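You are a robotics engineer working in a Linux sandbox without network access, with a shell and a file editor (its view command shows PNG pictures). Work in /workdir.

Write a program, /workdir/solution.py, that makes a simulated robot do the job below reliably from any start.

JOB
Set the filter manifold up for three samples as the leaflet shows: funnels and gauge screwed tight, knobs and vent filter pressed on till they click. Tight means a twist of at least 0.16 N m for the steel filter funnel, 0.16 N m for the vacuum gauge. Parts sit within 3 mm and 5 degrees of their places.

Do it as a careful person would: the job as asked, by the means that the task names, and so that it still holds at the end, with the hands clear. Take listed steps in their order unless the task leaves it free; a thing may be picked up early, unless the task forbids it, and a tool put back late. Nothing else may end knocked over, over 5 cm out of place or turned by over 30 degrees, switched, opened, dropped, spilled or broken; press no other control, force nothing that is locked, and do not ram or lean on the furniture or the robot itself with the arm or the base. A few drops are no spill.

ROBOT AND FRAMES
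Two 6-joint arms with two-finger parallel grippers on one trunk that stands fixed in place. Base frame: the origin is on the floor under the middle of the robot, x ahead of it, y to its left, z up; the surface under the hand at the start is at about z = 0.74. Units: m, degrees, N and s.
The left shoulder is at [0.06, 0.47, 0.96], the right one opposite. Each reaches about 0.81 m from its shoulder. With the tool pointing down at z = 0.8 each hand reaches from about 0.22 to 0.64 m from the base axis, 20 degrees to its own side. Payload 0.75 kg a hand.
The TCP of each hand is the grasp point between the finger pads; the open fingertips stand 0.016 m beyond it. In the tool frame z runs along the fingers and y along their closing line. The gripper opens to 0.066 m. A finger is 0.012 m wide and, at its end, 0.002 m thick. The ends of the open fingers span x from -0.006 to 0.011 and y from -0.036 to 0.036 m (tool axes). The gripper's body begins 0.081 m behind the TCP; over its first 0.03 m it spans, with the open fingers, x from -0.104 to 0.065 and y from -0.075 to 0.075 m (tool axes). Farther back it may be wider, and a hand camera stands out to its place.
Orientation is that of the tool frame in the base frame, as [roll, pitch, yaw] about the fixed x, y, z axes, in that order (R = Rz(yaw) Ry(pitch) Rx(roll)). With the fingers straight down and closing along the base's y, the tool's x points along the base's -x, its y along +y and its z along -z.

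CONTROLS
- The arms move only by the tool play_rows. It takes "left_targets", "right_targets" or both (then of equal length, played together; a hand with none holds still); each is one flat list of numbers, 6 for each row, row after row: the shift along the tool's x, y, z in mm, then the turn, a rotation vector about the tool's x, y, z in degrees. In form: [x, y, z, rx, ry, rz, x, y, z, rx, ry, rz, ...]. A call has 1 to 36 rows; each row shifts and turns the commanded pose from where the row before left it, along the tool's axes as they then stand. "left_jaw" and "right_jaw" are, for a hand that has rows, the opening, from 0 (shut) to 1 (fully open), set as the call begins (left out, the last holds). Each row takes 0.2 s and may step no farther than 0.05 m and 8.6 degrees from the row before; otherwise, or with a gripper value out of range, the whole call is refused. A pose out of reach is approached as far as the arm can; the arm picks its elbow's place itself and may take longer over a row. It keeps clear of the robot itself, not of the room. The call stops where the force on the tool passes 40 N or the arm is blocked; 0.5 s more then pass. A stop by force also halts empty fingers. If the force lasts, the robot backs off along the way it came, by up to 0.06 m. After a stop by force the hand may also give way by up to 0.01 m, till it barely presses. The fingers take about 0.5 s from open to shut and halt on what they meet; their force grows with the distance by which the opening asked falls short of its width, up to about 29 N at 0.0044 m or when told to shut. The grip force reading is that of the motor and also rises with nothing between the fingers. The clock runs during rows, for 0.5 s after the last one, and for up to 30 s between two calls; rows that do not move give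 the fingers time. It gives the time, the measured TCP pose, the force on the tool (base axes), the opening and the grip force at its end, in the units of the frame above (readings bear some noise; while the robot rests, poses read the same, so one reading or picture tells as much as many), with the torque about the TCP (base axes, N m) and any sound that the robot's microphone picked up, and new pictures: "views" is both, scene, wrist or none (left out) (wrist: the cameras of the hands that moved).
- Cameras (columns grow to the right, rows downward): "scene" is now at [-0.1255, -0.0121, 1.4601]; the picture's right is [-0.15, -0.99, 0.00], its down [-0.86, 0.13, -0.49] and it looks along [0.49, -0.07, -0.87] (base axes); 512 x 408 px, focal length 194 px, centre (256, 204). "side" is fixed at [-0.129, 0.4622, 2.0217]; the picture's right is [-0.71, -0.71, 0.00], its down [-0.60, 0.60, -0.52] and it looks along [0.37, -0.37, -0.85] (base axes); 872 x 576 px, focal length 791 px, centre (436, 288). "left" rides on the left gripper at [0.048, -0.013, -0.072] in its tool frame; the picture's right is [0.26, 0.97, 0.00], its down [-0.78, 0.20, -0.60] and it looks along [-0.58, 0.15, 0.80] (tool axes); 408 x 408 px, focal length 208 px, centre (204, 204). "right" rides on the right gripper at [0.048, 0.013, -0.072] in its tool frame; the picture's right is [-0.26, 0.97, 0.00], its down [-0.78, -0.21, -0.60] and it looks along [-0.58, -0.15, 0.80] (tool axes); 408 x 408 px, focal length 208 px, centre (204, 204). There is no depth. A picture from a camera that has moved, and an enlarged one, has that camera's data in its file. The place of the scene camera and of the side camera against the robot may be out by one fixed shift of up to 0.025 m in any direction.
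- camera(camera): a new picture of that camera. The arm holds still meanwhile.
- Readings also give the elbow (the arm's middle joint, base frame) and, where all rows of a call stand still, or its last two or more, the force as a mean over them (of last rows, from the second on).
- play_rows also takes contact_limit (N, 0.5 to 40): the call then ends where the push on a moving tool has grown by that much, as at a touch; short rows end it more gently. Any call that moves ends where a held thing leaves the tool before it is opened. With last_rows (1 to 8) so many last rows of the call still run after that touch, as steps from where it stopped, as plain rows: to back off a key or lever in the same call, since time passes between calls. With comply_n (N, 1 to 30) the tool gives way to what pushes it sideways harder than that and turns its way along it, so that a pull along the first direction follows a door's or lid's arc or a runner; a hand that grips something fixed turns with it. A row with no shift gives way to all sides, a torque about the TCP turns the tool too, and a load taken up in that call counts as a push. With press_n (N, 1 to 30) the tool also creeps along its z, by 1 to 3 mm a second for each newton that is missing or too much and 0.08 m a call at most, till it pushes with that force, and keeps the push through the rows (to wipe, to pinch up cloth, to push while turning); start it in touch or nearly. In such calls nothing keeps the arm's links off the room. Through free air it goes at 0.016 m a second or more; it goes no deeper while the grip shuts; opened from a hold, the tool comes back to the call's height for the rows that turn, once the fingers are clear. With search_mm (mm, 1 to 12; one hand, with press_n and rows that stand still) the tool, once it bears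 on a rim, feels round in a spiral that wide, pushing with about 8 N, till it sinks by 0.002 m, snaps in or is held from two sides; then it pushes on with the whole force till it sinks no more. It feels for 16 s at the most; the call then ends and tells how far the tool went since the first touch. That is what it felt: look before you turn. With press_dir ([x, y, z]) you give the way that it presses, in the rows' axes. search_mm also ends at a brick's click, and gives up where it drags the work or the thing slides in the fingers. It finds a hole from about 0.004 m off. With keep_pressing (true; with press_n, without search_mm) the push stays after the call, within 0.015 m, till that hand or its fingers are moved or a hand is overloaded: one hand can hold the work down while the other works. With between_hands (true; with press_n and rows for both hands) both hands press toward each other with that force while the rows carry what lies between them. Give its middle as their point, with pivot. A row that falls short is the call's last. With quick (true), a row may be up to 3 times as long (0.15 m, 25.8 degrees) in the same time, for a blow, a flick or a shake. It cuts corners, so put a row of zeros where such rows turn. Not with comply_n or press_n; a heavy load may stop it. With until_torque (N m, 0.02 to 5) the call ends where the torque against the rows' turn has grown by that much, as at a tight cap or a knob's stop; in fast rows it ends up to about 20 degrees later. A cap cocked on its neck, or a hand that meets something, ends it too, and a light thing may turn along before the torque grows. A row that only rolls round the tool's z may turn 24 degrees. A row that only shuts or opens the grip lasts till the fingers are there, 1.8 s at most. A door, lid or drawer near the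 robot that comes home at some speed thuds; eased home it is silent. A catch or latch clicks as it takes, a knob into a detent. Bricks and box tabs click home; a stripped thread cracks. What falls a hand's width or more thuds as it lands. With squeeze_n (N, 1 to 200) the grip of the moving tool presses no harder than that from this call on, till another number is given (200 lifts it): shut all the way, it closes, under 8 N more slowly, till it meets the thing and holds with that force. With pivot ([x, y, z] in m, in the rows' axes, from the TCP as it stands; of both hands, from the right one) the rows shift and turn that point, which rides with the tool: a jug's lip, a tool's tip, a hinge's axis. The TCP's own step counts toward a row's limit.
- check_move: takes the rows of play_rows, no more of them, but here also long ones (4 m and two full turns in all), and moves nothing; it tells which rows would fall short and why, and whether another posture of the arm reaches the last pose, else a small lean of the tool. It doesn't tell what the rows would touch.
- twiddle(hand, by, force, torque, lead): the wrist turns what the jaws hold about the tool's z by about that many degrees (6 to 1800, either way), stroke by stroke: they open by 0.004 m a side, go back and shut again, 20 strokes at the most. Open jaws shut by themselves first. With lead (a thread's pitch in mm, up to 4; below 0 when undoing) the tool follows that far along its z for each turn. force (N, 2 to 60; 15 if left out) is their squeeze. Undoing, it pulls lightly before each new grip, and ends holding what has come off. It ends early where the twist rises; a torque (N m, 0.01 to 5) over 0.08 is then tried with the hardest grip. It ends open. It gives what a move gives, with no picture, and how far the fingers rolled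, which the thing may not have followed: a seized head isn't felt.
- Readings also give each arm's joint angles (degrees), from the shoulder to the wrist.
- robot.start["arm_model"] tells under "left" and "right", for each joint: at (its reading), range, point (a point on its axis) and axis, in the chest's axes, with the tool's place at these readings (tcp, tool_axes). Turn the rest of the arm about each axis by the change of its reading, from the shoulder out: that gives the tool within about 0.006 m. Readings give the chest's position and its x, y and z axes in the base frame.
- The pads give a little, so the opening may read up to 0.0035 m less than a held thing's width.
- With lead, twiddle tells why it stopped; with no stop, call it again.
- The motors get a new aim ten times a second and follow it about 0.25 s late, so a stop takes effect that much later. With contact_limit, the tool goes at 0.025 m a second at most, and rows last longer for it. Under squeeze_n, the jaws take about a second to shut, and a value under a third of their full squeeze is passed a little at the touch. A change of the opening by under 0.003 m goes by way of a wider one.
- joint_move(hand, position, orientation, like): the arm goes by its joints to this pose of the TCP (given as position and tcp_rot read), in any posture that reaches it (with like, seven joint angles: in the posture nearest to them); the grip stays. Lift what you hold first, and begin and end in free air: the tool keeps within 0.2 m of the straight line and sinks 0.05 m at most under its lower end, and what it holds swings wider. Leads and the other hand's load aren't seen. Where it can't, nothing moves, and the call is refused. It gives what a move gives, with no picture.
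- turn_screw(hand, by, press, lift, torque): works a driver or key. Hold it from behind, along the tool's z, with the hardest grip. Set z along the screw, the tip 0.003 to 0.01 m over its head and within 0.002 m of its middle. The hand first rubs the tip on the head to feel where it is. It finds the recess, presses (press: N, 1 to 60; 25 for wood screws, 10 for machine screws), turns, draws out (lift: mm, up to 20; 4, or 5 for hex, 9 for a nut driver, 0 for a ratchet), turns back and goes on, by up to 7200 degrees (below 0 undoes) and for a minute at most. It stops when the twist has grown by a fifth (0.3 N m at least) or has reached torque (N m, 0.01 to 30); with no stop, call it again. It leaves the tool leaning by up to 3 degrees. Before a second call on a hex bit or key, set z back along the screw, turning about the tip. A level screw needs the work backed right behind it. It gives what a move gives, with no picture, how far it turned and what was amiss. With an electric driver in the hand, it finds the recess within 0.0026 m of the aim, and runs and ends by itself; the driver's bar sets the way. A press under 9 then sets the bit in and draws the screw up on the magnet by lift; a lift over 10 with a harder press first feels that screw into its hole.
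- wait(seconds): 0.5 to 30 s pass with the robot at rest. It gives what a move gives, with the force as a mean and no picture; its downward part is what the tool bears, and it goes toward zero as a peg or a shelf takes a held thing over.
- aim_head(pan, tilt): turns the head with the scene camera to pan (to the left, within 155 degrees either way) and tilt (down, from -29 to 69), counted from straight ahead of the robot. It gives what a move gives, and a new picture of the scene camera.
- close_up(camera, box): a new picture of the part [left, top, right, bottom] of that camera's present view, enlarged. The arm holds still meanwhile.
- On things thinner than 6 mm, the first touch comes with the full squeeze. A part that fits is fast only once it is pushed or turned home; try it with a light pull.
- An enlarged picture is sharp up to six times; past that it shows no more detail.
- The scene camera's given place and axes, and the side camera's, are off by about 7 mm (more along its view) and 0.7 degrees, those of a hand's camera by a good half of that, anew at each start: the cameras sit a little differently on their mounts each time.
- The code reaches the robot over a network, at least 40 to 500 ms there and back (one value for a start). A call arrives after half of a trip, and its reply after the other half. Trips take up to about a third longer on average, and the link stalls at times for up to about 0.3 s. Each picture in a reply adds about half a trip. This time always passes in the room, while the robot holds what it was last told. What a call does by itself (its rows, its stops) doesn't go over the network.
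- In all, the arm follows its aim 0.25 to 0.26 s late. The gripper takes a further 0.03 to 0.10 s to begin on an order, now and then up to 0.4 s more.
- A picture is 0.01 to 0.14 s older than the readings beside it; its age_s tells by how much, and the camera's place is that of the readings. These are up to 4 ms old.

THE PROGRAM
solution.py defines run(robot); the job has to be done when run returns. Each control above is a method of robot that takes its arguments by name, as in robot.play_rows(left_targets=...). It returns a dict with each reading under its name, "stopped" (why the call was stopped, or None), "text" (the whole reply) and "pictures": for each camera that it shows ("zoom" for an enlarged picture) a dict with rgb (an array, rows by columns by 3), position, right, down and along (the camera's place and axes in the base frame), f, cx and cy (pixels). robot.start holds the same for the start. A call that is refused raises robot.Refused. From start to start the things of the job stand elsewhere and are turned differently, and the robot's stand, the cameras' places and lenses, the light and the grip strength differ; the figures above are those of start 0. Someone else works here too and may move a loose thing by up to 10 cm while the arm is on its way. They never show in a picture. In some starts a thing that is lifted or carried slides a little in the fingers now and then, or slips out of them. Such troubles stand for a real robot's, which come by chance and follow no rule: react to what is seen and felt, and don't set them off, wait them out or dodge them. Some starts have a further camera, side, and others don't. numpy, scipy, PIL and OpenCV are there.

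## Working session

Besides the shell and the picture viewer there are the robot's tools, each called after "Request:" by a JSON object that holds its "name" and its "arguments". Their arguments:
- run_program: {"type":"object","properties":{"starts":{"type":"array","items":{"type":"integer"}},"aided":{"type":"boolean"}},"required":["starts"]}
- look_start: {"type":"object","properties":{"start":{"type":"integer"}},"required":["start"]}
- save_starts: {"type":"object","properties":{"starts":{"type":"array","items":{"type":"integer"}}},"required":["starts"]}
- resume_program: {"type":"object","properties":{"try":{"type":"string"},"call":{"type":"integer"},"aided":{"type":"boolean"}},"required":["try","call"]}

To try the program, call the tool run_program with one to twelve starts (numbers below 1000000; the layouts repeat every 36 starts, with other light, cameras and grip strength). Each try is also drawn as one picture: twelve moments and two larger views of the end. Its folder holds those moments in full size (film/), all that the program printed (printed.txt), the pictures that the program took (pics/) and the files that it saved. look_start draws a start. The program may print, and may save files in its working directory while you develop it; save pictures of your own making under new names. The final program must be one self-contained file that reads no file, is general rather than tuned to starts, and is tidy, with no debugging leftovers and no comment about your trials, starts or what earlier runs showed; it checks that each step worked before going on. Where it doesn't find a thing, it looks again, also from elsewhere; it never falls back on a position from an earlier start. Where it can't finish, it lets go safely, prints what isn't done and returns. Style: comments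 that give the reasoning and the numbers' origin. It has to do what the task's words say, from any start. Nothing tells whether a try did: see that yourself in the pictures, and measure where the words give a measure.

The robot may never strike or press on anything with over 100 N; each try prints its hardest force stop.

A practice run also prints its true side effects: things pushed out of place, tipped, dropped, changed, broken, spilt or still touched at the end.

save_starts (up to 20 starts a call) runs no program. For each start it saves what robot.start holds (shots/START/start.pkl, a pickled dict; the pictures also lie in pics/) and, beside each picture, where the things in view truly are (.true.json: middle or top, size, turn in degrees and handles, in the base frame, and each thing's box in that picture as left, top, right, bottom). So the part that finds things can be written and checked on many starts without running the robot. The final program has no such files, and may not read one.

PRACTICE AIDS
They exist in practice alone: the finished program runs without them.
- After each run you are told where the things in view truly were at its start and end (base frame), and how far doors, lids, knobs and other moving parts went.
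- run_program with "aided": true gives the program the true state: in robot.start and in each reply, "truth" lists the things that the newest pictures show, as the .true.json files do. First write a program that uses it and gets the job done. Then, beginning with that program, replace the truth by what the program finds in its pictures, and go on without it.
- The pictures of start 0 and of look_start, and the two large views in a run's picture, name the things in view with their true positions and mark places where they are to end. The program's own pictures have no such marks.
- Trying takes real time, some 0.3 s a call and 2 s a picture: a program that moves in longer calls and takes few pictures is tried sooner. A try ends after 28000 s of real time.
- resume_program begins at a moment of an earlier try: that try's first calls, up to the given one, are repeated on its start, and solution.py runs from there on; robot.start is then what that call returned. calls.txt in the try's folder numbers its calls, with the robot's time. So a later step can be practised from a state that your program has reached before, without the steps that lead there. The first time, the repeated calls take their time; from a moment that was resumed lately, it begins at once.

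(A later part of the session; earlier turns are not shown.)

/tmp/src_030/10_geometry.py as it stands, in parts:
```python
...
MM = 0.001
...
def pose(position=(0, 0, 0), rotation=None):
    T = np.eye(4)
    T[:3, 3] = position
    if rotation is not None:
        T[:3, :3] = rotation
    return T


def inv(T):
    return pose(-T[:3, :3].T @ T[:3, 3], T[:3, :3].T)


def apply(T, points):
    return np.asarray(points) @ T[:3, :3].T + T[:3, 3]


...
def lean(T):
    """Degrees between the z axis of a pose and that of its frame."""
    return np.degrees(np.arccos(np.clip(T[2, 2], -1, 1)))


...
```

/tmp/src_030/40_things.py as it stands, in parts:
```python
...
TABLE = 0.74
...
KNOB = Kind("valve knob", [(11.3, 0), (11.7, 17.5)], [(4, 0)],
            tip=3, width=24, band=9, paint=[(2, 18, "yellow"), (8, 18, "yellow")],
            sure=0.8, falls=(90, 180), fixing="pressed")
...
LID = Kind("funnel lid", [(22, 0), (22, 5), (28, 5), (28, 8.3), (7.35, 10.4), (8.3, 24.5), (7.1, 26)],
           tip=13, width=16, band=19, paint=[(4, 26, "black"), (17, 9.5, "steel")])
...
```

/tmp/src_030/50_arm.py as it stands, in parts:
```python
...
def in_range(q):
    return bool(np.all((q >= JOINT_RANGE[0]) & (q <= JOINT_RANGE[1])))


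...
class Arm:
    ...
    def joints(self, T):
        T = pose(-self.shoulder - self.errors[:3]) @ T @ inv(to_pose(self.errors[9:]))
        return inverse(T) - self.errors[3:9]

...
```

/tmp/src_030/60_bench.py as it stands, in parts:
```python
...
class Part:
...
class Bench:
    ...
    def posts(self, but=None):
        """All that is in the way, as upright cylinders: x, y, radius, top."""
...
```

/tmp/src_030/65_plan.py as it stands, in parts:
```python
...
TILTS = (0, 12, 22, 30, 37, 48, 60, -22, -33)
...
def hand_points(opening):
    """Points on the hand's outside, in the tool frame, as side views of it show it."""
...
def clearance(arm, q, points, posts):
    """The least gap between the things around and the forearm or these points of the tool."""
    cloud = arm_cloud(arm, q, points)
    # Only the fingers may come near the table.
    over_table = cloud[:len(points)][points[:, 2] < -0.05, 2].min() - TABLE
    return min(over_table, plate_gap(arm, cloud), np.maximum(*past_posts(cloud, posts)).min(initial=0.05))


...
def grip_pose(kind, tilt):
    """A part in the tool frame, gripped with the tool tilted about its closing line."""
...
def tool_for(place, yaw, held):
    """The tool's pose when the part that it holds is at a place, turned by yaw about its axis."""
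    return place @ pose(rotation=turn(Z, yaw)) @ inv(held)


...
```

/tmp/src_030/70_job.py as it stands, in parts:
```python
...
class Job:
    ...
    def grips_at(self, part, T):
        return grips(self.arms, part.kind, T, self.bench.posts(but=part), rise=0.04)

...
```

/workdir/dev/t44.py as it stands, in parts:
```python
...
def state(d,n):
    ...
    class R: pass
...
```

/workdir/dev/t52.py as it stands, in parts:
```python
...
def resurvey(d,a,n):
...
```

```bash
cd /workdir && cat src/00_head.py src/40_things.py src/45_finding.py
```

```text
"""Sets the filter manifold up for three samples, in the order of its leaflet.

The parts fit with about a millimetre to spare, while the hands truly lie several
millimetres and degrees from where they are read. So all fine work goes by sight:

* The scene camera finds the manifold and the loose parts, by colour and outline.
* Before each grip and each seat, models of the part, the load and the manifold are
  fitted to the edges in the hand camera's picture. The fits also teach each arm
  how its readings err.
* Knobs and vent filter are pressed till they click, gauge and funnels are turned
  till the twist rises, and each part is looked at on its seat before the next.
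* If a part has been moved, has slipped or sits badly, the table is searched anew,
  what has fallen over is stood up, and the step is done again.

Lengths are in metres and angles in degrees, unless marked as mm. Poses are 4 x 4
matrices.
"""

from collections import Counter, namedtuple
from contextlib import suppress
from functools import cached_property
from itertools import islice, product

import cv2
import numpy as np
from numpy.linalg import norm
from scipy.linalg import block_diag
from scipy.spatial import ConvexHull
from scipy.spatial.distance import cdist
from scipy.spatial.transform import Rotation


class Trouble(Exception):
    """A step did not work; it may be tried again."""


# --------------------------------------------------------------------------
# The things of the job. Sizes (mm) are measured on their outlines in close-ups.
# --------------------------------------------------------------------------

# From the robot's description; the shoulder is the left one, and the reach leaves the elbow a little bent.
TABLE = 0.74
SHOULDER = np.array([0.06, 0.47, 0.96])
REACH = 0.78
FULLY_OPEN = 0.066


class Kind:
    """A kind of part, with its origin in the middle of its underside.

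    tip: how high the fingertips stand when they hold it; width: the grip there.
    band: the height at which the fingers hold it when they come from the side.
    paint: rings (radius, height, colour) by which it is told from the others.
    sure: the score from which a sighting of it standing leaves no doubt.
    falls: the tilts at which it may lie once it has fallen; a flat part leans on a neighbour.
    fixing: "laid", "pressed" or "screwed"; turns: the length of its thread.
    """

    def __init__(self, name, profile, circles=(), *, tip, width, band, paint,
                 sure=0.38, falls=(15, 30, 50), fixing="laid", turns=0):
        self.name, self.tip, self.width, self.band = name, tip * MM, width * MM, band * MM
        self.paint, self.sure, self.falls, self.fixing, self.turns = paint, sure, falls, fixing, turns
        self.shape = [Turned(profile, circles)]
        self.radius, self.height = np.max(profile, 0) * MM
        self.middle, self.extent = Z * self.height / 2, np.hypot(self.radius, self.height / 2)

    def resting(self, place, tilt, heading):
        """Its pose with its middle over a place on the table and its top tilted to that heading."""
        R = turn(Z, heading) @ turn(Y, tilt)
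        lowest = (self.shape[0].profile @ R[2, ::2]).min()
        return pose((*(place - R @ self.middle)[:2], TABLE - lowest), R)


# From afar a knob on its side looks much like one that stands, hence its high bar.
KNOB = Kind("valve knob", [(11.3, 0), (11.7, 17.5)], [(4, 0)],
            tip=3, width=24, band=9, paint=[(2, 18, "yellow"), (8, 18, "yellow")],
            sure=0.8, falls=(90, 180), fixing="pressed")
GAUGE = Kind("vacuum gauge", [(7, 0), (7, 14), (21.8, 14), (21.8, 29.6), (19.2, 31.2)],
             tip=7, width=44, band=21, paint=[(8, 31.2, "white"), (16, 31.2, "white"), (21.8, 25, "black")],
             falls=(52, 90, 180), fixing="screwed", turns=3)
VENT = Kind("vent filter", [(7.6, 0), (7.6, 12), (16, 12), (16, 20), (3.6, 20), (3.6, 28)],
            tip=7, width=32, band=16, paint=[(7, 20, "white"), (13, 20, "white")],
            falls=(57, 90, 147), fixing="pressed")
SUPPORT = Kind("filter support", [(22, 0), (22, 9), (18, 9), (18, 12), (16.75, 13)],
               tip=1.5, width=44, band=5, paint=[(5, 13, "grey"), (14, 13, "grey"), (20.3, 10, "not green")])
HOLDER = Kind("membrane holder", [(22, 0), (22, 11)], [(18.6, 11)],
              tip=2.5, width=44, band=6, paint=[(20.3, 11, "green"), (9, 11, "white")])
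RING = Kind("seal ring", [(17.5, 0), (17.5, 3.9), (22, 3.9), (22, 11)], [(13.7, 11)],
            tip=5, width=44, band=8, paint=[(16, 11, "red"), (20, 11, "red")])
FUNNEL = Kind("funnel", [(28.5, 0), (28.5, 17.3), (28.3, 38.2), (22.4, 43.7), (28, 79), (28, 92)],
              [(25.1, 92)], tip=68, width=56, band=28, paint=[(16, 92, "black"), (28.5, 8, "black")],
              falls=(90,), fixing="screwed", turns=2)
LID = Kind("funnel lid", [(22, 0), (22, 5), (28, 5), (28, 8.3), (7.35, 10.4), (8.3, 24.5), (7.1, 26)],
           tip=13, width=16, band=19, paint=[(4, 26, "black"), (17, 9.5, "steel")])

# The manifold's origin is on the table under its middle station; its valves
# point to -x and its hose nipple to -y.
STATIONS = (95, 0, -95)
DISC_TOP, VALVE_X, VALVE_TOP, PORT_Y, PORT_TOP = 66, -56, 40, 163, 58


def manifold_shape():
    """A tube with a disc and a valve at each station, and a port and a foot at each end."""
    shape = [Turned([(15, -187), (15, 187)], at=(0, 0, 30), axis=Y, ends=False)]
    for y in STATIONS:
        disc = [(23.7, -15.5), (23.7, 0), (7, 0)]
        shape += [Turned(disc + [(7, 4.1), (6, 5.1)], disc + [(3.8, 5.1)], (0, y, DISC_TOP), ends=False),
                  Turned([(11, -24), (11, 0), (4, 0), (4, 8.6)], at=(VALVE_X, y, VALVE_TOP)),
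                  Turned([(5.6, VALVE_X), (5.6, 0)], at=(0, y, 31.5), axis=X, ends=False)]
    foot = [(-68, 4), (-68, 15.4), (-22, 51.5), (22, 51.5), (68, 15.4), (68, 4)]
    lines = [(k + i, k + (i + 1) % 6) for k in (0, 6) for i in range(6)] + [(i, i + 6) for i in range(6)]
    for side, radius, height in ((1, 3.1, 9), (-1, 4, 7)):
        port = [(10, -27.5), (10, 0), (radius, 0), (radius, height)]
        shape += [Turned(port, at=(0, side * PORT_Y, PORT_TOP)),
                  Block([(x, side * y, z) for y in (187, 202.4) for x, z in foot], lines)]
    return shape


MANIFOLD = manifold_shape()


def fingers(opening):
    """The two wedge-shaped fingers in the tool frame, each with its wider root."""
    wedge = [(9.14, 0, 16.25), (-0.91, 0, 16), (8.86, 2.17, 16.25), (-25.96, 6.8, -55),
             (20.46, 25.52, -40), (20.09, 5.36, -40), (-25.96, 20, -55)]
    root = [(x, y, z) for y in (6.5, 28) for x, z in ((20, -40), (27, -48), (27, -56), (-26, -56))]
    out = Y * (opening / MM / 2 + 0.23)
    return [Block((corners + out) * (1, side, 1), lines) for side in (1, -1)
            for corners, lines in ((wedge, [(0, 1), (1, 3), (2, 4), (0, 5)]), (root, []))]


# --------------------------------------------------------------------------
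# Finding things on the table, in any camera's picture
# --------------------------------------------------------------------------

# score: from 0 to 1; pose and camera: in the base frame.
Sighting = namedtuple("Sighting", "score kind pose view camera")


def sliding(mm, degrees=0.01):
    """Covariance of a thing that stands level at a known height."""
    return spread((mm, mm, 0.3), (0.1, 0.1, degrees))


def lying(kind, T, mm):
    """Covariance of a fallen part, whose tilt and heading are in doubt as well."""
    return spread((mm, mm, 1), 4, pose(kind.middle, T[:3, :3].T))


def circle(radius, height, count=24):
    a = np.linspace(0, 2 * np.pi, count, endpoint=False)
    return np.c_[radius * np.cos(a), radius * np.sin(a), np.full(count, height)]


def on_table(view, camera, pixel):
    """Where a pixel's ray meets the table; one near the horizon just ends far off."""
    way = camera[:3, :3] @ view.ray(pixel)
    return camera[:3, 3] + way * (TABLE - camera[2, 3]) / min(way[2], -0.2)


def likely_places(view, camera, around, rings, count=5):
    """Where the table, seen from above, has these rings of colour with blue so far around."""
    cell = 2.5 * MM
    corners = np.array([on_table(view, camera, view.size * (u, v))[:2] for u in (0, 1) for v in (0, 1)])
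    # Only what is both in the picture and in front of the arms.
    low, high = np.maximum(corners.min(0), (0.1, -1.0)), np.minimum(corners.max(0), (0.8, 0.6))
    if np.any(high - low < 0.05):
        return []
    grid = np.dstack(np.meshgrid(*[np.arange(a, b, cell) for a, b in zip(low, high)], TABLE))

    def share(radius, height, colour):
        at = view.project(apply(inv(camera), grid + Z * height))
        n = int(radius / cell) + 1
        kernel = np.maximum(1 - abs(np.hypot(*np.mgrid[-n:n + 1, -n:n + 1]) - radius / cell), 0)
        return cv2.filter2D(sample(view.colours[colour], at) * view.shows(at), -1, kernel / kernel.sum())

    score = np.sqrt(share(around + 8 * MM, 0, "table").clip(0))
    for radius, height, colour in rings:
        # Of a ring on the side wall, less than half is ever in sight.
        most = 0.4 if radius * MM >= around else 1
        score *= np.minimum(share(radius * MM, height * MM, colour) / most, 1)
    return [grid[row, col] for (col, row), value in peaks(score, 5, count) if value > 0.06]


def paint_share(view, kind, T, screens):
    """How much of its least well matched colour a part at T shows; none if its first is hidden."""
    shares = []
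    for radius, height, colour in kind.paint:
        points = circle(radius * MM, height * MM)
        points = apply(T, points[~hidden_by([(kind.shape, HERE)], inv(T)[:3, 3], points, -0.3 * MM)])
        at = view.project(points)
        at = at[view.shows(at) & ~hidden_by(screens, np.zeros(3), points, MM)]
        if len(at) >= 6:
            shares.append(sample(view.colours[colour], at[None]).mean())
        elif not shares:
            return 0.0
    return min(shares)


def own_share(view, kind, T, beneath, screens):
    """How much a part at T shows of what the things beneath it lack: a vivid colour, or else some edges."""
    radius, height, colour = kind.paint[0]
    if colour in ("yellow", "green", "red"):
        at = view.project(apply(T, circle(radius * MM, height * MM)))
        return sample(view.colours[colour], at[None]).mean()
    at, normals = view.trace(T, *outline(view, [(kind.shape, HERE)], T, screens))
    own = cdist(at, view.project(outline(view, beneath, HERE)[0])).min(1) > 4
    return np.sum(own & (abs(view.edge_offsets(at, normals, 2)) < 0.8)) / max(own.sum(), 1)


def outline_score(view, kind, f, screens):
    """How well a fit's edges match; a part that is half hidden can't score in full.
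    Nor can a likeness in the leaflet or off the table, which has little blue around it."""
    whole = len(visible_edges([(kind.shape, HERE)], inv(f.T)[:3, 3], 3 * norm(f.T[:3, 3]) / view.f)[0])
    middle = apply(f.T, kind.middle)
    halo = apply(pose(middle, swing(Z, unit(middle))), circle(kind.extent + 4 * MM, 0))
    at = view.project(halo)
    open_view = view.shows(at) & ~hidden_by(screens, np.zeros(3), 2 * halo, MM)
    blue = (sample(view.colours["table"], at[None]) * open_view).sum() / max(open_view.sum(), 1)
    return np.sqrt(f.share * f.count / whole) * min(1, blue / 0.6)


def standing(view, camera, kinds, known):
    """All that may be a part of these kinds standing on the table.
    known: the things, with their poses, whose places are known already."""
    screens = [(shape, inv(camera) @ T) for shape, T in known]
    for kind in kinds:
        for place in likely_places(view, camera, kind.radius, kind.paint):
            guess = inv(camera) @ pose(place)
            if paint_share(view, kind, guess, screens):
                f = fit(view, [(kind.shape, HERE)], guess, sliding(4), screens, tries=1)
                score = outline_score(view, kind, f, screens) * np.sqrt(paint_share(view, kind, f.T, screens))
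                yield Sighting(score, kind, levelled(camera @ f.T, TABLE), view, camera)


def covered(view, screens):
    """A picture that is 1 where the screens are, and 0 elsewhere; every fourth pixel is traced."""
    u, v = np.meshgrid(*[np.arange(1.5, size, 4) for size in view.size])
    rays = np.c_[(np.c_[u.ravel(), v.ravel()] - view.centre) / view.f, np.ones(u.size)]
    hidden = hidden_by(screens, np.zeros(3), 2 * rays, 3 * MM)
    return cv2.resize(np.float32(hidden).reshape(u.shape), view.size)


def match_blot(view, camera, kind, T, reach, ground):
    """Slides a part at T over the table till it covers none of the ground and some
    of its own colour, and has ground just around it: (how well, pose)."""
    eye = apply(inv(T), camera[:3, 3])
    skin = np.vstack([circle(r, z, 12) for r, z in kind.shape[0].profile]) - kind.middle
    inside, outside = kind.middle + 0.8 * skin, kind.middle + 1.25 * skin
    outside = outside[~hidden_by([(kind.shape, HERE)], eye, 2 * outside - eye, MM)]
    steps = np.linspace(-reach, reach, 15 if reach else 1)
    shifts = np.array(list(product(steps, steps, [0])))
    inside, outside = [view.project(apply(inv(camera), apply(T, points) + shifts[:, None]))
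                       for points in (inside, outside)]
    own = np.minimum(5 * sample(view.colours[kind.paint[-1][2]], inside).mean(1), 1)
    score = own * (1 - sample(ground, inside).mean(1)) * sample(ground, outside).mean(1)
    return score.max(), pose(shifts[score >= score.max() - 0.01].mean(0)) @ T


def fallen(view, camera, kinds, known, edge):
    """All that may be a part of these kinds lying tipped over. Each blot that is on the
    table, in reach and no known thing is tried in all the ways in which they can lie."""
    screens = [(shape, inv(camera) @ T) for shape, T in known]
    taken = covered(view, screens)
    ground = np.maximum(view.colours["table"], taken)

    def possible(place):
        return place[0] > edge and norm(abs(place) - SHOULDER) < REACH

    for kind in kinds:
        size = min(kind.radius, kind.height / 2) / MM
        blot = [(0.3 * size, size, "not table"), (0.8 * size, size, "not table")]
        lies = [(tilt, heading) for tilt in kind.falls
                for heading in (range(0, 360, 15) if tilt < 180 else [0])]
        for place in likely_places(view, camera, kind.extent, blot, count=60):
            at = view.project(apply(inv(camera), place + Z * size * MM))
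            # A blot's middle may be 2 cm off its part's.
            if sample(taken, at[None, None]) or not possible(place + 0.02 * X):
                continue
            rough = [match_blot(view, camera, kind, kind.resting(place, *lie), 0.8 * kind.extent, ground)
                     for lie in lies]
            least = max(0.3, 0.8 * max(match for match, _ in rough))
            for T in (T for match, T in rough if match > least):
                f = fit(view, [(kind.shape, HERE)], inv(camera) @ T, lying(kind, T, 4), screens, tries=5)
                # Steel mirrors the blue, so that even a true match may be no better than 0.6.
                # In a tie with a standing part, that one is the likelier.
                match, _ = match_blot(view, camera, kind, camera @ f.T, 0, ground)
                score = 0.95 * outline_score(view, kind, f, screens) * np.sqrt(min(1, match / 0.6))
                if possible(apply(camera @ f.T, kind.middle)):
                    yield Sighting(score, kind, camera @ f.T, view, camera)


def best_sightings(found, wanted, known):
    """Takes the best of the sightings that don't contradict one another;
    wanted tells how many of each kind."""
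    taken = []
    for s in sorted(found, key=lambda s: -s.score):
        # A part in plain sight scores 0.5 or more, a chance likeness seldom 0.3.
        if s.score < 0.3 or sum(t.kind is s.kind for t in taken) >= wanted[s.kind]:
            continue
        others = known + [(t.kind.shape, t.pose) for t in taken]
        screens = [(shape, inv(s.camera) @ T) for shape, T in others]
        middles = [T[:3, 3] for _, T in known] + [apply(t.pose, t.kind.middle) for t in taken]
        apart = norm((middles - apply(s.pose, s.kind.middle))[:, :2], axis=1).min() > s.kind.radius + 8 * MM
        if apart and (lean(s.pose) > 1 or paint_share(s.view, s.kind, inv(s.camera) @ s.pose, screens)):
            taken.append(s)
    return taken


def find_manifold(views, assembly, askew):
    """The manifold's pose, turned by so many degrees at most, and the scene camera's, corrected
    so that the manifold stands level on the table; None if no picture shows it."""
    rough = []
    # Its outline is slid 60 pixels each way from each of twelve points of each picture.
    for view, u, v in product(views, (0.3, 0.5, 0.7), (0.15, 0.38, 0.62, 0.85)):
        middle = view.size * (u, v)
        guess = inv(view.told) @ pose(on_table(view, view.told, middle))
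        points, ways = outline(view, assembly, guess, pixels=10)
        for yaw in range(-askew, askew + 1, 3):
            score = view.shift_scores(*view.trace(guess @ pose(rotation=turn(Z, yaw)), points, ways), 60)
            (spot, value), = peaks(score, 4, 1)
            place = on_table(view, view.told, middle + spot - 60)
            rough.append((value * len(points), view, pose(place, turn(Z, yaw))))
    fits = []
    # The stations look alike, so that a rough match may be one station off.
    for (_, view, T), y in product(sorted(rough, key=lambda r: -r[0])[:4], STATIONS):
        guess = inv(view.told) @ T @ pose(Y * y * MM)
        # The camera's stated errors, and those of the rough search.
        cov = spread(15, 0.7, inv(guess)) + sliding(15, 2)
        fits.append(fit(view, assembly, guess, cov, tries=40))
    best = max(fits, key=lambda f: f.count * f.share)
    if best.share < 0.55:
        return None
    level = levelled(views[0].told @ best.T, TABLE)
    return level, level @ inv(best.T)
```

```bash
cd /workdir && cat dev/t44.py; echo ------; cat dev/t52.py; echo -----; cat dev/harness.py; echo ----; cat dev/e13.py; for s in 92 93 90 59; do ls runs/031_start$s | tail -4; tail -8 runs/031_start$s/printed.txt | cut -c1-200; done
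```

```text
from t32 import *
def state(d,n):
    D=pickle.load(open('%s/s%04d.pkl'%(d,n),'rb'));LOG,_=pickle.load(open(d+'/log.pkl','rb'))
    class R: pass
    R.start=dict(LOG[n-1][2]) if 'left_position' in LOG[n-1][2] else dict(next(l[2] for l in LOG[n-1::-1] if 'left_position' in l[2]))
    try: R.start['arm_model']=pickle.load(open('/workdir/shots/0/start.pkl','rb'))['arm_model']
    except Exception: pass
    job=Job(R)
    for a,s in zip(job.arms,D['arms']): a.__dict__.update(s);a.load=None
    b=job.bench;b.__dict__.update(D['bench']);b.loose=[Part(KINDS[k],T) for k,T in D['loose']];b.filled=[SEATS[i] for i in D['filled']]
    return job,LOG
if __name__=='__main__':
    d='/workdir/runs/023_start47'
    for n in (537,563,589,615):
        job,LOG=state(d,n);b=job.bench
        print(n,[(short(p.kind),(apply(p.pose,p.kind.middle)*1e3).round(),round(lean(p.pose)),p.pose[:3,2].round(2)) for p in b.loose])
    P=pics(d,LOG);ims=[]
    for n in range(514,520):
        v=View(pic(P[n]));im=draw(v,[([(p.kind.shape,HERE)],inv(b.camera)@p.pose,[]) for p in b.loose],sc=1)
        for w in v.project(apply(inv(b.camera),np.c_[b.walls,np.full(len(b.walls),TABLE)])): cv2.circle(im,tuple(w.astype(int)),2,(0,0,255),-1)
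        ims.append(im)
    mont(ims[4:],2,'/tmp/a.png',700)
------
# re-evaluate a survey offline: scene close-ups and hand views of the calls a..n
from t44 import *
def resurvey(d,a,n):
    d='/workdir/runs/'+d;job,LOG=state(d,n);b=job.bench;P=pics(d,LOG);b.looks=[];b.found=[]
    for k in range(a,n+1):
        if k not in P: continue
        nm,kw,r=LOG[k-1]
        if nm=='close_up': b.scan([View(pic(P[k]))],b.camera)
        elif kw.get('camera') in('left','right'):
            arm=job.left if kw['camera']=='left' else job.right
            arm.note(next(l[2] for l in LOG[k-1::-1] if 'left_position' in l[2]))
            if arm.tool[2,3]>.93: b.scan([View(pic(P[k]))],arm.camera,[(fingers(arm.opening),arm.tool)])
    m=b.take_stock();b.find_fallen();return job,m
if __name__=='__main__':
  for d,a,n in (('025_start110',56,81),('025_start117',54,79),('023_start110',18,46),('023_start110',94,120)):
    job,m=resurvey(d,a,n);b=job.bench;out=[]
    for p in b.loose:
        if p.kind is KNOB:
            N=[s for s in b.found if s.kind is KNOB and norm(apply(s.pose,KNOB.middle)[:2]-p.pose[:2,3])<.02]
            out.append('lean %d: '%lean(p.pose)+' '.join('%.2f'%max([s.score for s in N if lo<=lean(s.pose)<hi],default=0) for lo,hi in((0,1),(40,140),(140,181))))
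    print(d,len(list(m.elements())),out,flush=True)
-----

import pickle,traceback,time as _time,sys
np.set_printoptions(precision=1,suppress=True,linewidth=200)
U=np.array([1e3,1e3,1e3,57.3,57.3,57.3]);I=np.eye(4)
LOG=[];DATA=[];KINDS=(KNOB, GAUGE, VENT, SUPPORT, HOLDER, RING, FUNNEL, LID)
class Spy:
    def __init__(s,robot): s._r=robot;s.start=robot.start;s.Refused=robot.Refused;s.n=0;s.t=0;s.truth=None
    def __getattr__(s,name):
        if name.startswith('_'): raise AttributeError(name)
        def call(**kw):
            r=getattr(s._r,name)(**kw);s.n+=1;s.t=r.get('t',s.t);s.truth=r.get('truth')
            LOG.append((name,kw,{k:v for k,v in r.items() if k!='pictures'}))
            odd=[l for l in r['text'].split('\n') if not l.startswith(('t:','left_','right_','chest','head','right joints','left joints','stops so far','force stops so far'))]
            if name not in('camera','close_up','aim_head') and (odd or r['stopped']): print('   #%d t=%.0f %s:'%(s.n,s.t,name),r['stopped'] and 'STOP','|'.join(odd)[:400])
            return r
        return call
_run=run
def run(robot):
    global SPY
    SPY=Spy(robot);t0=_time.time()
    try: experiment(SPY)
    except BaseException: print('CRASH');traceback.print_exc(file=sys.stdout)
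    print('real',round(_time.time()-t0),'cpu',round(_time.process_time()),'robot',SPY.t,'calls',SPY.n)
    pickle.dump((LOG,DATA),open('log.pkl','wb'))
    print('\n'*3000)
def short(k): return 'vent' if k is VENT else k.name.split()[-1]
_fit=fit
def fit(view,things,guess,cov,screens=(),tries=0):
    f=_fit(view,things,guess,cov,screens,tries)
    who=sys._getframe(1).f_code.co_name
    if who in('standing','fallen','follow_manifold','find_manifold','<listcomp>'): return f
    if who=='sight': who=sys._getframe(2).f_code.co_name
    if who=='look' and sys._getframe(2).f_code.co_name=='sight_seat': who='inspect' if tries<10 else 'perched'
    name=next((short(k) for k in KINDS if k.shape is things[0][0]),'')
    d=to_step(inv(guess)@f.T)*U
    print('   #%d fit %s %s sh %.2f n %d sur %.1f'%(SPY.n,who,name,f.share,f.count,f.surprise),d.round(1))
    DATA.append(('fit',SPY.n,who,name,guess,cov,tuple(f)))
    if not hasattr(view,'im'): view.im=cv2.resize(view.rgb[:,:,::-1],None,fx=2,fy=2,interpolation=cv2.INTER_CUBIC);view.k=0;view.n=SPY.n
    p,w=outline(view,things,f.T,screens)
    if len(p):
        at,n=view.trace(f.T,p,w)
        for a,k in zip(at,view.edge_offsets(at,n,2)): cv2.circle(view.im,tuple(np.rint(((a+.5)*2-.5)*16).astype(int)),16,(0,255,0) if abs(k)<.8 else (255,0,255),-1,cv2.LINE_8,4)
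    view.k+=1;cv2.putText(view.im,'%s %s %.2f'%(who,name,f.share),(150,30*view.k),0,.9,(0,255,255),2)
    cv2.imwrite('f%04d.jpg'%view.n,view.im)
    return f
def say(job,arm,tag,seat=None):
    r=arm.reply;s=arm.side
    print('#%d t=%.0f %s'%(SPY.n,SPY.t,tag),'off %s lean %.1f'%(job.offset(arm,seat)*1e3,lean(arm.tool@arm.held)) if seat else arm.tool[:3,3]*1e3,'w %.1f g %.0f'%(arm.opening*1e3,r[s+'_grasp_force']),'F',r[s+'_wrist_force'],'tw %.2f'%arm.twist)
def true_near(p,n=1):
    for t in sorted(SPY.truth or [],key=lambda t:norm(t['centre']-p))[:n]: print('   TRUE',t['name'],t['centre'],'tilt',t['tilt'],'yaw',t['yaw'],t['foot_top_z'])
def after(cls,name,fn):
    old=getattr(cls,name)
    if isinstance(cls.__dict__[name],staticmethod): old=(lambda f:lambda self,*a,**k:f(*a,**k))(old)
    def new(*a,**k):
        r=old(*a,**k);fn(r,*a,**k);return r
    setattr(cls,name,new)
def save(job,name):
    b=job.bench;S=SEATS
    pickle.dump(dict(arms=[{k:v for k,v in a.__dict__.items() if k not in('robot','reply','load','grip','last_view')}|dict(load=a.load and KINDS.index(a.load.kind)) for a in job.arms],
      bench={k:v for k,v in b.__dict__.items() if k not in('robot','loose','filled','overview','unchecked','looks','found')},ov={k:getattr(b.overview,k) for k in('f','centre','size','told')},
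      loose=[(KINDS.index(p.kind),p.pose) for p in b.loose],filled=[next(i for i,s in enumerate(S) if s.kind is f.kind and np.allclose(s.pose[:2],f.pose[:2])) for f in b.filled]),open(name+'.pkl','wb'))
def restore(robot,blob):
    import base64,zlib
    d=pickle.loads(zlib.decompress(base64.b64decode(blob)));job=Job(robot);S=SEATS
    for a,s in zip(job.arms,d['arms']):
        a.__dict__.update(s);a.load=None if s['load'] is None else Part(KINDS[s['load']],I)
    b=job.bench;b.__dict__.update(d['bench']);b.overview=View.__new__(View);b.overview.__dict__.update(d['ov'])
    b.loose=[Part(KINDS[k],T) for k,T in d['loose']];b.filled=[S[i] for i in d['filled']]
    return job
after(Job,'plan',lambda r,job,kind,puts:print('#%d t=%.0f PLAN %s cost %.1f %s%d yaw %d->%d'%(SPY.n,SPY.t,short(kind),r[0],r[1].arm.side[0].upper(),r[1].tilt,r[1].yaw,r[2].yaw),r[4].pose[:2,3]*1e3,'' if r[3] is None else 'via %s'%(r[3][:2,3]*1e3),'\n   FALLEN %.0f -> %.0f'%(lean(r[4].pose),lean(r[3])) if r[4].fallen else ''))
after(Job,'lower',lambda r,job,arm,seat,yaw:say(job,arm,'LOWERED '+short(seat.kind),seat))
after(Job,'press_home',lambda r,job,arm,seat:say(job,arm,'PRESSED '+arm.heard,seat))
after(Job,'best_view',lambda r,*a:print('   PLAN view yaw %d cost %.1f'%(r.yaw,r.cost)))
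after(Bench,'take_stock',lambda r,*a:r and print('#%d missing'%SPY.n,[short(k) for k in r.elements()]))
after(Job,'screw_home',lambda r,job,arm,seat,grip,begun:say(job,arm,'SCREWED',seat))

def before(cls,name,fn):
    old=getattr(cls,name)
    def new(*a,**k):
        fn(*a,**k);return old(*a,**k)
    setattr(cls,name,new)
def _clear(job):
    e=sys.exc_info()[1]
    if e: print('#%d t=%.0f CLEAR'%(SPY.n,SPY.t),[(a.side[0],(a.tool[:3,3]*1e3).round().tolist(),round(a.opening*1e3,1)) for a in job.arms if a.load])
before(Job,'clear_hands',_clear)
def _tilted(*a):
    SPY.camera(camera='scene')
    for t in SPY.truth or []:
        if t['tilt']>4: print('   TILTED',t['name'],t['centre'],t['tilt'])
before(Job,'survey',_tilted)
before(Job,'install',lambda job,seat:save(job,'s%04d'%SPY.n))
_asm=Job.assemble
def _assemble(job):
    try: _asm(job)
    except Trouble: raise
    except Exception: print('CRASH');traceback.print_exc(file=sys.stdout);raise
Job.assemble=_assemble
_paint=paint_share
def paint_share(view,kind,T,screens):
    r=_paint(view,kind,T,screens)
    if sys._getframe(1).f_code.co_name=='sight_seat': print('   fit paint',short(kind),r);DATA.append(('paint',SPY.n,short(kind),r))
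    return r
----
# let go of loads at random points of the way, to exercise the recovery
def experiment(robot):
    rng=np.random.default_rng(int(abs(robot.start['left_position'][0]*1e4+robot.start['right_position'][1]*1e7)))
    follow=Arm.follow;drops=Counter()
    def new(arm,path,free=True,**o):
        who=sys._getframe(1).f_code.co_name,sys._getframe(2).f_code.co_name
        if arm.load and who[0]=='travel' and who[1] in('lower','put_down'):
            k=len(sys._getframe(1).f_locals['self'].bench.filled)
            if not drops[k] and rng.random()<0.3:
                drops[k]+=1;n=max(2,int(len(path)*rng.uniform(.15,.95)))
                follow(arm,path[:n],free,**o);arm.rows([arm.aim]*4,open_for(arm.load.kind));arm.jaws(0)
                raise Trouble('INJECTED drop of %s'%short(arm.load.kind))
        return follow(arm,path,free,**o)
    Arm.follow=new
    _run(robot);_tilted()
s0879.pkl
s0893.pkl
s0919.pkl
solution.py








s0114.pkl
s0121.pkl
s0128.pkl
solution.py








s0243.pkl
s0269.pkl
s0295.pkl
solution.py








s0968.pkl
s0996.pkl
s1024.pkl
solution.py
```

```bash
cd /workdir && for s in 92 93 90 59 91 58; do echo == $s; grep -v '^$' runs/031_start$s/printed.txt | grep -v "fit " | tail -22 | cut -c1-170; ls runs/031_start$s/s*.pkl | tail -8 | xargs -n1 basename | tr '\n' ' '; echo; done
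```

```text
== 92
#879 t=2208 CLEAR []
#887 missing ['lid']
#889 missing ['lid']
#891 missing ['lid']
Setback: no funnel lid is in sight and in reach.
#893 t=2237 CLEAR []
#901 missing ['lid']
#903 missing ['lid']
#905 missing ['lid']
#907 missing ['lid']
#909 missing ['lid']
#912 missing ['lid']
#914 missing ['lid']
#917 missing ['lid']
#919 missing ['lid']
#919 missing ['lid']
#919 missing ['lid']
Setback: no funnel lid is in sight and in reach.
#919 t=2306 CLEAR []
Giving up: the funnel lid could not be fitted.
Not fitted: 1 x funnel lid
real 2260 cpu 587 robot 2340.9 calls 921
s0775.pkl s0791.pkl s0815.pkl s0829.pkl s0855.pkl s0879.pkl s0893.pkl s0919.pkl 
== 93
#65 t=190 PLAN knob cost 4.1 R0 yaw -15->0 [ 536.3 -404. ]  
   PLAN view yaw 0 cost 3.6
   #79 t=225 play_rows: None heard: snap
#80 t=226 LOWERED knob off [ 0.4 -0.4 -0.7] lean 0.1 w 22.4 g 24 F [-2.2, 0.0, 1.4] tw 0.01
#82 t=229 PRESSED snap off [ 0.3 -0.4 -0.8] lean 0.2 w 22.4 g 25 F [-2.4, -0.3, 2.0] tw 0.02
Setback: no valve knob is in sight and in reach.
#85 t=233 CLEAR []
Setback: no valve knob is in sight and in reach.
#93 t=241 CLEAR []
Setback: no valve knob is in sight and in reach.
#100 t=241 CLEAR []
Setback: no valve knob is in sight and in reach.
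#107 t=241 CLEAR []
Setback: no valve knob is in sight and in reach.
#114 t=241 CLEAR []
Setback: no valve knob is in sight and in reach.
#121 t=241 CLEAR []
Setback: no valve knob is in sight and in reach.
#128 t=241 CLEAR []
Giving up: the valve knob could not be fitted.
Not fitted: 1 x valve knob, 1 x vacuum gauge, 1 x vent filter, 3 x filter support, 3 x membrane holder, 3 x seal ring, 3 x funnel, 3 x funnel lid
real 397 cpu 115 robot 241.2 calls 129
s0065.pkl s0085.pkl s0093.pkl s0100.pkl s0107.pkl s0114.pkl s0121.pkl s0128.pkl 
== 90
#267 missing ['knob']
#269 missing ['knob']
#269 missing ['knob']
Setback: no valve knob is in sight and in reach.
#269 t=794 CLEAR []
   TILTED yellow valve knob [0.356, -0.308, 0.749] 180
#277 missing ['knob']
#279 missing ['knob']
#281 missing ['knob']
#283 missing ['knob']
#285 missing ['knob']
#288 missing ['knob']
#290 missing ['knob']
#293 missing ['knob']
#295 missing ['knob']
#295 missing ['knob']
Setback: no valve knob is in sight and in reach.
#295 t=881 CLEAR []
Giving up: the valve knob could not be fitted.
Not fitted: 1 x valve knob, 1 x vacuum gauge, 1 x vent filter, 3 x filter support, 3 x membrane holder, 3 x seal ring, 3 x funnel, 3 x funnel lid
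   TILTED yellow valve knob [0.356, -0.308, 0.749] 180
real 1000 cpu 311 robot 897.6 calls 297
s0121.pkl s0138.pkl s0165.pkl s0191.pkl s0217.pkl s0243.pkl s0269.pkl s0295.pkl 
== 59
   FALLEN 24 -> 0
Setback: the funnel lid is not where it was.
#998 t=2946 CLEAR []
   TILTED funnel lid [0.557, -0.3, 0.754] 139
#1006 missing ['lid']
#1008 missing ['lid']
#1010 missing ['lid']
#1012 missing ['lid']
#1014 missing ['lid']
#1017 missing ['lid']
#1019 missing ['lid']
#1022 missing ['lid']
#1024 missing ['lid']
#1024 missing ['lid']
#1024 t=3017 PLAN lid cost 17.9 R-70 yaw -180->-180 [ 419.2 -887.7] via [ 561.3 -557.9] 
   FALLEN 64 -> 90
Setback: the funnel lid is not where it was.
#1026 t=3053 CLEAR []
Giving up: the funnel lid could not be fitted.
Not fitted: 1 x funnel lid
   TILTED funnel lid [0.557, -0.3, 0.754] 139
real 3249 cpu 1380 robot 3061.8 calls 1028
s0842.pkl s0860.pkl s0888.pkl s0916.pkl s0942.pkl s0968.pkl s0996.pkl s1024.pkl 
== 91
#700 missing ['ring']
#700 missing ['ring']
#700 missing ['ring']
Setback: no seal ring is in sight and in reach.
#700 t=1755 CLEAR []
   TILTED red seal ring [0.442, -0.251, 0.809] 21
#708 missing ['ring']
#710 missing ['ring']
#712 missing ['ring']
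#714 missing ['ring']
#716 missing ['ring']
#719 missing ['ring']
#721 missing ['ring']
#724 missing ['ring']
#726 missing ['ring']
#726 missing ['ring']
Setback: no seal ring is in sight and in reach.
#726 t=1848 CLEAR []
Giving up: the seal ring could not be fitted.
Not fitted: 1 x seal ring, 3 x funnel, 3 x funnel lid
   TILTED red seal ring [0.442, -0.251, 0.809] 21
real 1638 cpu 408 robot 1878.0 calls 728
s0551.pkl s0570.pkl s0596.pkl s0622.pkl s0648.pkl s0674.pkl s0700.pkl s0726.pkl 
== 58
#233 missing ['gauge']
#235 missing ['gauge']
#238 missing ['gauge']
#240 missing ['gauge']
#240 missing ['gauge']
Setback: no vacuum gauge is in sight and in reach.
#240 t=754 CLEAR []
#248 missing ['gauge']
#250 missing ['gauge']
#252 missing ['gauge']
#254 missing ['gauge']
#256 missing ['gauge']
#259 missing ['gauge']
#261 missing ['gauge']
#264 missing ['gauge']
#266 missing ['gauge']
#266 missing ['gauge']
Setback: no vacuum gauge is in sight and in reach.
#266 t=857 CLEAR []
Giving up: the vacuum gauge could not be fitted.
Not fitted: 1 x vacuum gauge, 1 x vent filter, 3 x filter support, 3 x membrane holder, 3 x seal ring, 3 x funnel, 3 x funnel lid
real 1310 cpu 525 robot 890.9 calls 268
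s0073.pkl s0091.pkl s0136.pkl s0162.pkl s0188.pkl s0214.pkl s0240.pkl s0266.pkl 
```

```bash
cd /workdir/dev && cat > t70.py <<'EOF'
from t52 import *
d='/workdir/runs/031_start93'
import glob
for n in sorted(int(f[-8:-4]) for f in glob.glob(d+'/s0*.pkl'))[:6]:
    job,LOG=state(d,n);b=job.bench
    print(n,len(b.filled),[(apply(inv(b.manifold),p.pose[:3,3])*1e3).round() for p in b.loose if p.kind is KNOB])
    for p in b.loose:
        if p.kind is not KNOB: continue
        for extra in (16,12,8):
            points=hand_points(KNOB.width+extra*MM);posts=b.posts(but=p);R=[]
            for arm,tilt,yaw in product(job.arms,TILTS,range(-180,180,15)):
                tool=tool_for(p.pose,yaw,grip_pose(KNOB,tilt))
                if in_range(q:=arm.joints(tool)): R.append((round(clearance(arm,q,points,posts)*1e3,1),arm.side[0],tilt,yaw))
            print('   ',extra,sorted(R,reverse=True)[:4])
job,m=resurvey('031_start92',894,919);b=job.bench
for s in sorted(b.found,key=lambda s:-s.score)[:8]: print(round(s.score,2),(s.pose[:3,3]*1e3).round(),round(lean(s.pose)))
print([(p.pose[:3,3]*1e3).round() for p in b.loose])
p=Part(LID,pose((0.599,-0.222,TABLE)))
print(len(job.grips_at(p,p.pose)),apply(inv(b.manifold),p.pose[:3,3]))
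print(b.walls[np.argsort(norm(b.walls-p.pose[:2,3],axis=1))[:8]])
EOF
python t70.py
```

```text
14 0 [array([ -35., -395.,    0.]), array([  73., -399.,    0.]), array([ 108., -197.,    0.])]
    16 [(np.float64(49.0), 'r', 0, -15), (np.float64(46.9), 'r', 0, -30), (np.float64(45.0), 'r', 0, 15), (np.float64(45.0), 'r', 0, 0)]
    12 [(np.float64(49.0), 'r', 0, -15), (np.float64(48.9), 'r', 0, -30), (np.float64(46.9), 'r', 0, -180), (np.float64(46.6), 'r', 0, 0)]
    8 [(np.float64(49.0), 'r', 0, -15), (np.float64(48.9), 'r', 0, -30), (np.float64(48.6), 'r', 0, 0), (np.float64(48.3), 'r', 0, -180)]
    16 [(np.float64(35.3), 'r', 22, 75), (np.float64(35.3), 'r', -22, -105), (np.float64(35.2), 'r', 30, 75), (np.float64(30.9), 'r', 12, 75)]
    12 [(np.float64(34.7), 'r', 22, 75), (np.float64(34.7), 'r', -22, -105), (np.float64(34.6), 'r', 30, 75), (np.float64(30.3), 'r', 22, 60)]
    8 [(np.float64(34.2), 'r', 22, 75), (np.float64(34.2), 'r', -22, -105), (np.float64(34.1), 'r', 30, 75), (np.float64(30.3), 'r', 22, 60)]
    16 [(np.float64(25.8), 'r', 12, 165), (np.float64(20.4), 'r', 0, -15), (np.float64(19.8), 'r', 37, 135), (np.float64(19.8), 'r', 30, 135)]
    12 [(np.float64(25.2), 'r', 12, 165), (np.float64(20.6), 'r', 37, 135), (np.float64(20.5), 'r', 30, 135), (np.float64(20.5), 'r', -33, -45)]
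    8 [(np.float64(24.7), 'r', 12, 165), (np.float64(21.4), 'r', 37, 135), (np.float64(21.4), 'r', 30, 135), (np.float64(21.4), 'r', -33, -45)]
24 0 [array([ -75., -311.,    0.]), array([  73., -399.,    0.]), array([ 108., -197.,    0.])]
    16 [(np.float64(27.6), 'r', 12, -165), (np.float64(27.0), 'r', 0, 0), (np.float64(23.9), 'r', 0, 120), (np.float64(23.7), 'r', 12, -45)]
    12 [(np.float64(27.6), 'r', 12, -165), (np.float64(27.0), 'r', 0, 0), (np.float64(25.0), 'r', 0, 150), (np.float64(25.0), 'r', 0, 120)]
    8 [(np.float64(27.6), 'r', 12, -165), (np.float64(27.0), 'r', 0, 0), (np.float64(26.1), 'r', 0, -15), (np.float64(25.0), 'r', 0, 150)]
    16 [(np.float64(35.3), 'r', 22, 75), (np.float64(35.3), 'r', -22, -105), (np.float64(35.2), 'r', 30, 75), (np.float64(30.8), 'r', 12, 75)]
    12 [(np.float64(34.7), 'r', 22, 75), (np.float64(34.7), 'r', -22, -105), (np.float64(34.6), 'r', 30, 75), (np.float64(30.3), 'r', 22, 60)]
    8 [(np.float64(34.2), 'r', 22, 75), (np.float64(34.2), 'r', -22, -105), (np.float64(34.1), 'r', 30, 75), (np.float64(30.2), 'r', 30, 60)]
    16 [(np.float64(25.9), 'r', 12, 165), (np.float64(20.5), 'r', 0, -15), (np.float64(19.9), 'r', 37, 135), (np.float64(19.9), 'r', 30, 135)]
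    12 [(np.float64(25.3), 'r', 12, 165), (np.float64(20.7), 'r', 37, 135), (np.float64(20.6), 'r', 30, 135), (np.float64(20.6), 'r', -33, -45)]
    8 [(np.float64(24.8), 'r', 12, 165), (np.float64(21.5), 'r', 37, 135), (np.float64(21.5), 'r', 30, 135), (np.float64(21.5), 'r', -33, -45)]
46 0 [array([ -75., -311.,    0.]), array([ 108., -197.,    0.]), array([-44.,  29.,  -0.])]
    16 [(np.float64(27.6), 'r', 12, -165), (np.float64(27.0), 'r', 0, 0), (np.float64(23.9), 'r', 0, 120), (np.float64(23.7), 'r', 12, -45)]
    12 [(np.float64(27.6), 'r', 12, -165), (np.float64(27.0), 'r', 0, 0), (np.float64(25.0), 'r', 0, 150), (np.float64(25.0), 'r', 0, 120)]
    8 [(np.float64(27.6), 'r', 12, -165), (np.float64(27.0), 'r', 0, 0), (np.float64(26.1), 'r', 0, -15), (np.float64(25.0), 'r', 0, 150)]
    16 [(np.float64(25.8), 'r', 12, 165), (np.float64(20.4), 'r', 0, -15), (np.float64(19.8), 'r', 37, 135), (np.float64(19.8), 'r', 30, 135)]
    12 [(np.float64(25.2), 'r', 12, 165), (np.float64(20.6), 'r', 37, 135), (np.float64(20.6), 'r', 30, 135), (np.float64(20.6), 'r', -33, -45)]
    8 [(np.float64(24.7), 'r', 12, 165), (np.float64(21.4), 'r', 37, 135), (np.float64(21.4), 'r', 30, 135), (np.float64(21.4), 'r', -33, -45)]
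    16 [(np.float64(-3.3), 'r', 12, -60), (np.float64(-3.5), 'r', 30, -45), (np.float64(-3.9), 'r', 30, -60), (np.float64(-4.0), 'r', -22, 120)]
    12 [(np.float64(-2.7), 'r', 12, -60), (np.float64(-3.4), 'r', 30, -45), (np.float64(-3.9), 'r', 30, -60), (np.float64(-4.0), 'r', -22, 135)]
    8 [(np.float64(-2.7), 'r', 12, -60), (np.float64(-3.4), 'r', 12, -75), (np.float64(-3.5), 'r', -22, 135), (np.float64(-3.9), 'r', 30, -60)]
65 1 [array([ 108., -197.,    0.]), array([-44.,  29.,  -0.])]
    16 [(np.float64(25.8), 'r', 12, 165), (np.float64(20.3), 'r', 0, -15), (np.float64(19.8), 'r', 37, 135), (np.float64(19.7), 'r', 30, 135)]
    12 [(np.float64(25.1), 'r', 12, 165), (np.float64(20.5), 'r', 37, 135), (np.float64(20.5), 'r', 30, 135), (np.float64(20.5), 'r', -33, -45)]
    8 [(np.float64(24.6), 'r', 12, 165), (np.float64(21.4), 'r', 37, 135), (np.float64(21.3), 'r', 30, 135), (np.float64(21.3), 'r', -33, -45)]
    16 [(np.float64(-3.3), 'r', 12, -60), (np.float64(-3.4), 'r', 30, -45), (np.float64(-3.9), 'r', 30, -60), (np.float64(-3.9), 'r', -22, 120)]
    12 [(np.float64(-2.7), 'r', 12, -60), (np.float64(-3.5), 'r', 30, -45), (np.float64(-3.9), 'r', -22, 120), (np.float64(-4.0), 'r', -22, 135)]
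    8 [(np.float64(-2.7), 'r', 12, -60), (np.float64(-3.3), 'r', 12, -75), (np.float64(-3.4), 'r', -22, 135), (np.float64(-3.9), 'r', -22, 120)]
85 2 [array([-44.,  29.,  -0.])]
    16 [(np.float64(-3.4), 'r', 30, -45), (np.float64(-3.8), 'r', 30, -60), (np.float64(-3.9), 'r', -22, 120), (np.float64(-4.1), 'r', 22, -60)]
    12 [(np.float64(-3.4), 'r', 30, -45), (np.float64(-3.5), 'r', 12, -60), (np.float64(-3.9), 'r', -22, 120), (np.float64(-4.0), 'r', -22, 135)]
    8 [(np.float64(-2.7), 'r', 12, -60), (np.float64(-3.4), 'r', 12, -75), (np.float64(-3.4), 'r', -22, 135), (np.float64(-3.9), 'r', -22, 120)]
93 2 [array([-44.,  29.,  -0.])]
    16 [(np.float64(-3.5), 'r', 30, -45), (np.float64(-3.8), 'r', 30, -60), (np.float64(-3.9), 'r', -22, 120), (np.float64(-4.1), 'r', 22, -60)]
    12 [(np.float64(-3.4), 'r', 30, -45), (np.float64(-3.6), 'r', 12, -60), (np.float64(-3.9), 'r', -22, 120), (np.float64(-4.0), 'r', -22, 135)]
    8 [(np.float64(-2.7), 'r', 12, -60), (np.float64(-3.4), 'r', 12, -75), (np.float64(-3.4), 'r', -22, 135), (np.float64(-3.9), 'r', -22, 120)]
0.32 [ 645. -311.  759.] 54
0.28 [639.  55. 758.] 49
0.26 [ 651. -309.  751.] 31
0.25 [ 643. -313.  758.] 51
0.21 [ 613. -229.  745.] 1
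0.21 [ 614. -229.  745.] 0
0.21 [ 771. -331.  751.] 25
0.21 [ 614. -229.  744.] 0
[array([ 645., -311.,  759.])]
1 [ 0.1465 -0.1106  0.    ]
[[ 0.65 -0.22]
 [ 0.65 -0.23]
 [ 0.65 -0.21]
 [ 0.65 -0.24]
 [ 0.65 -0.25]
 [ 0.65 -0.19]
 [ 0.65 -0.26]
 [ 0.66 -0.2 ]]
```

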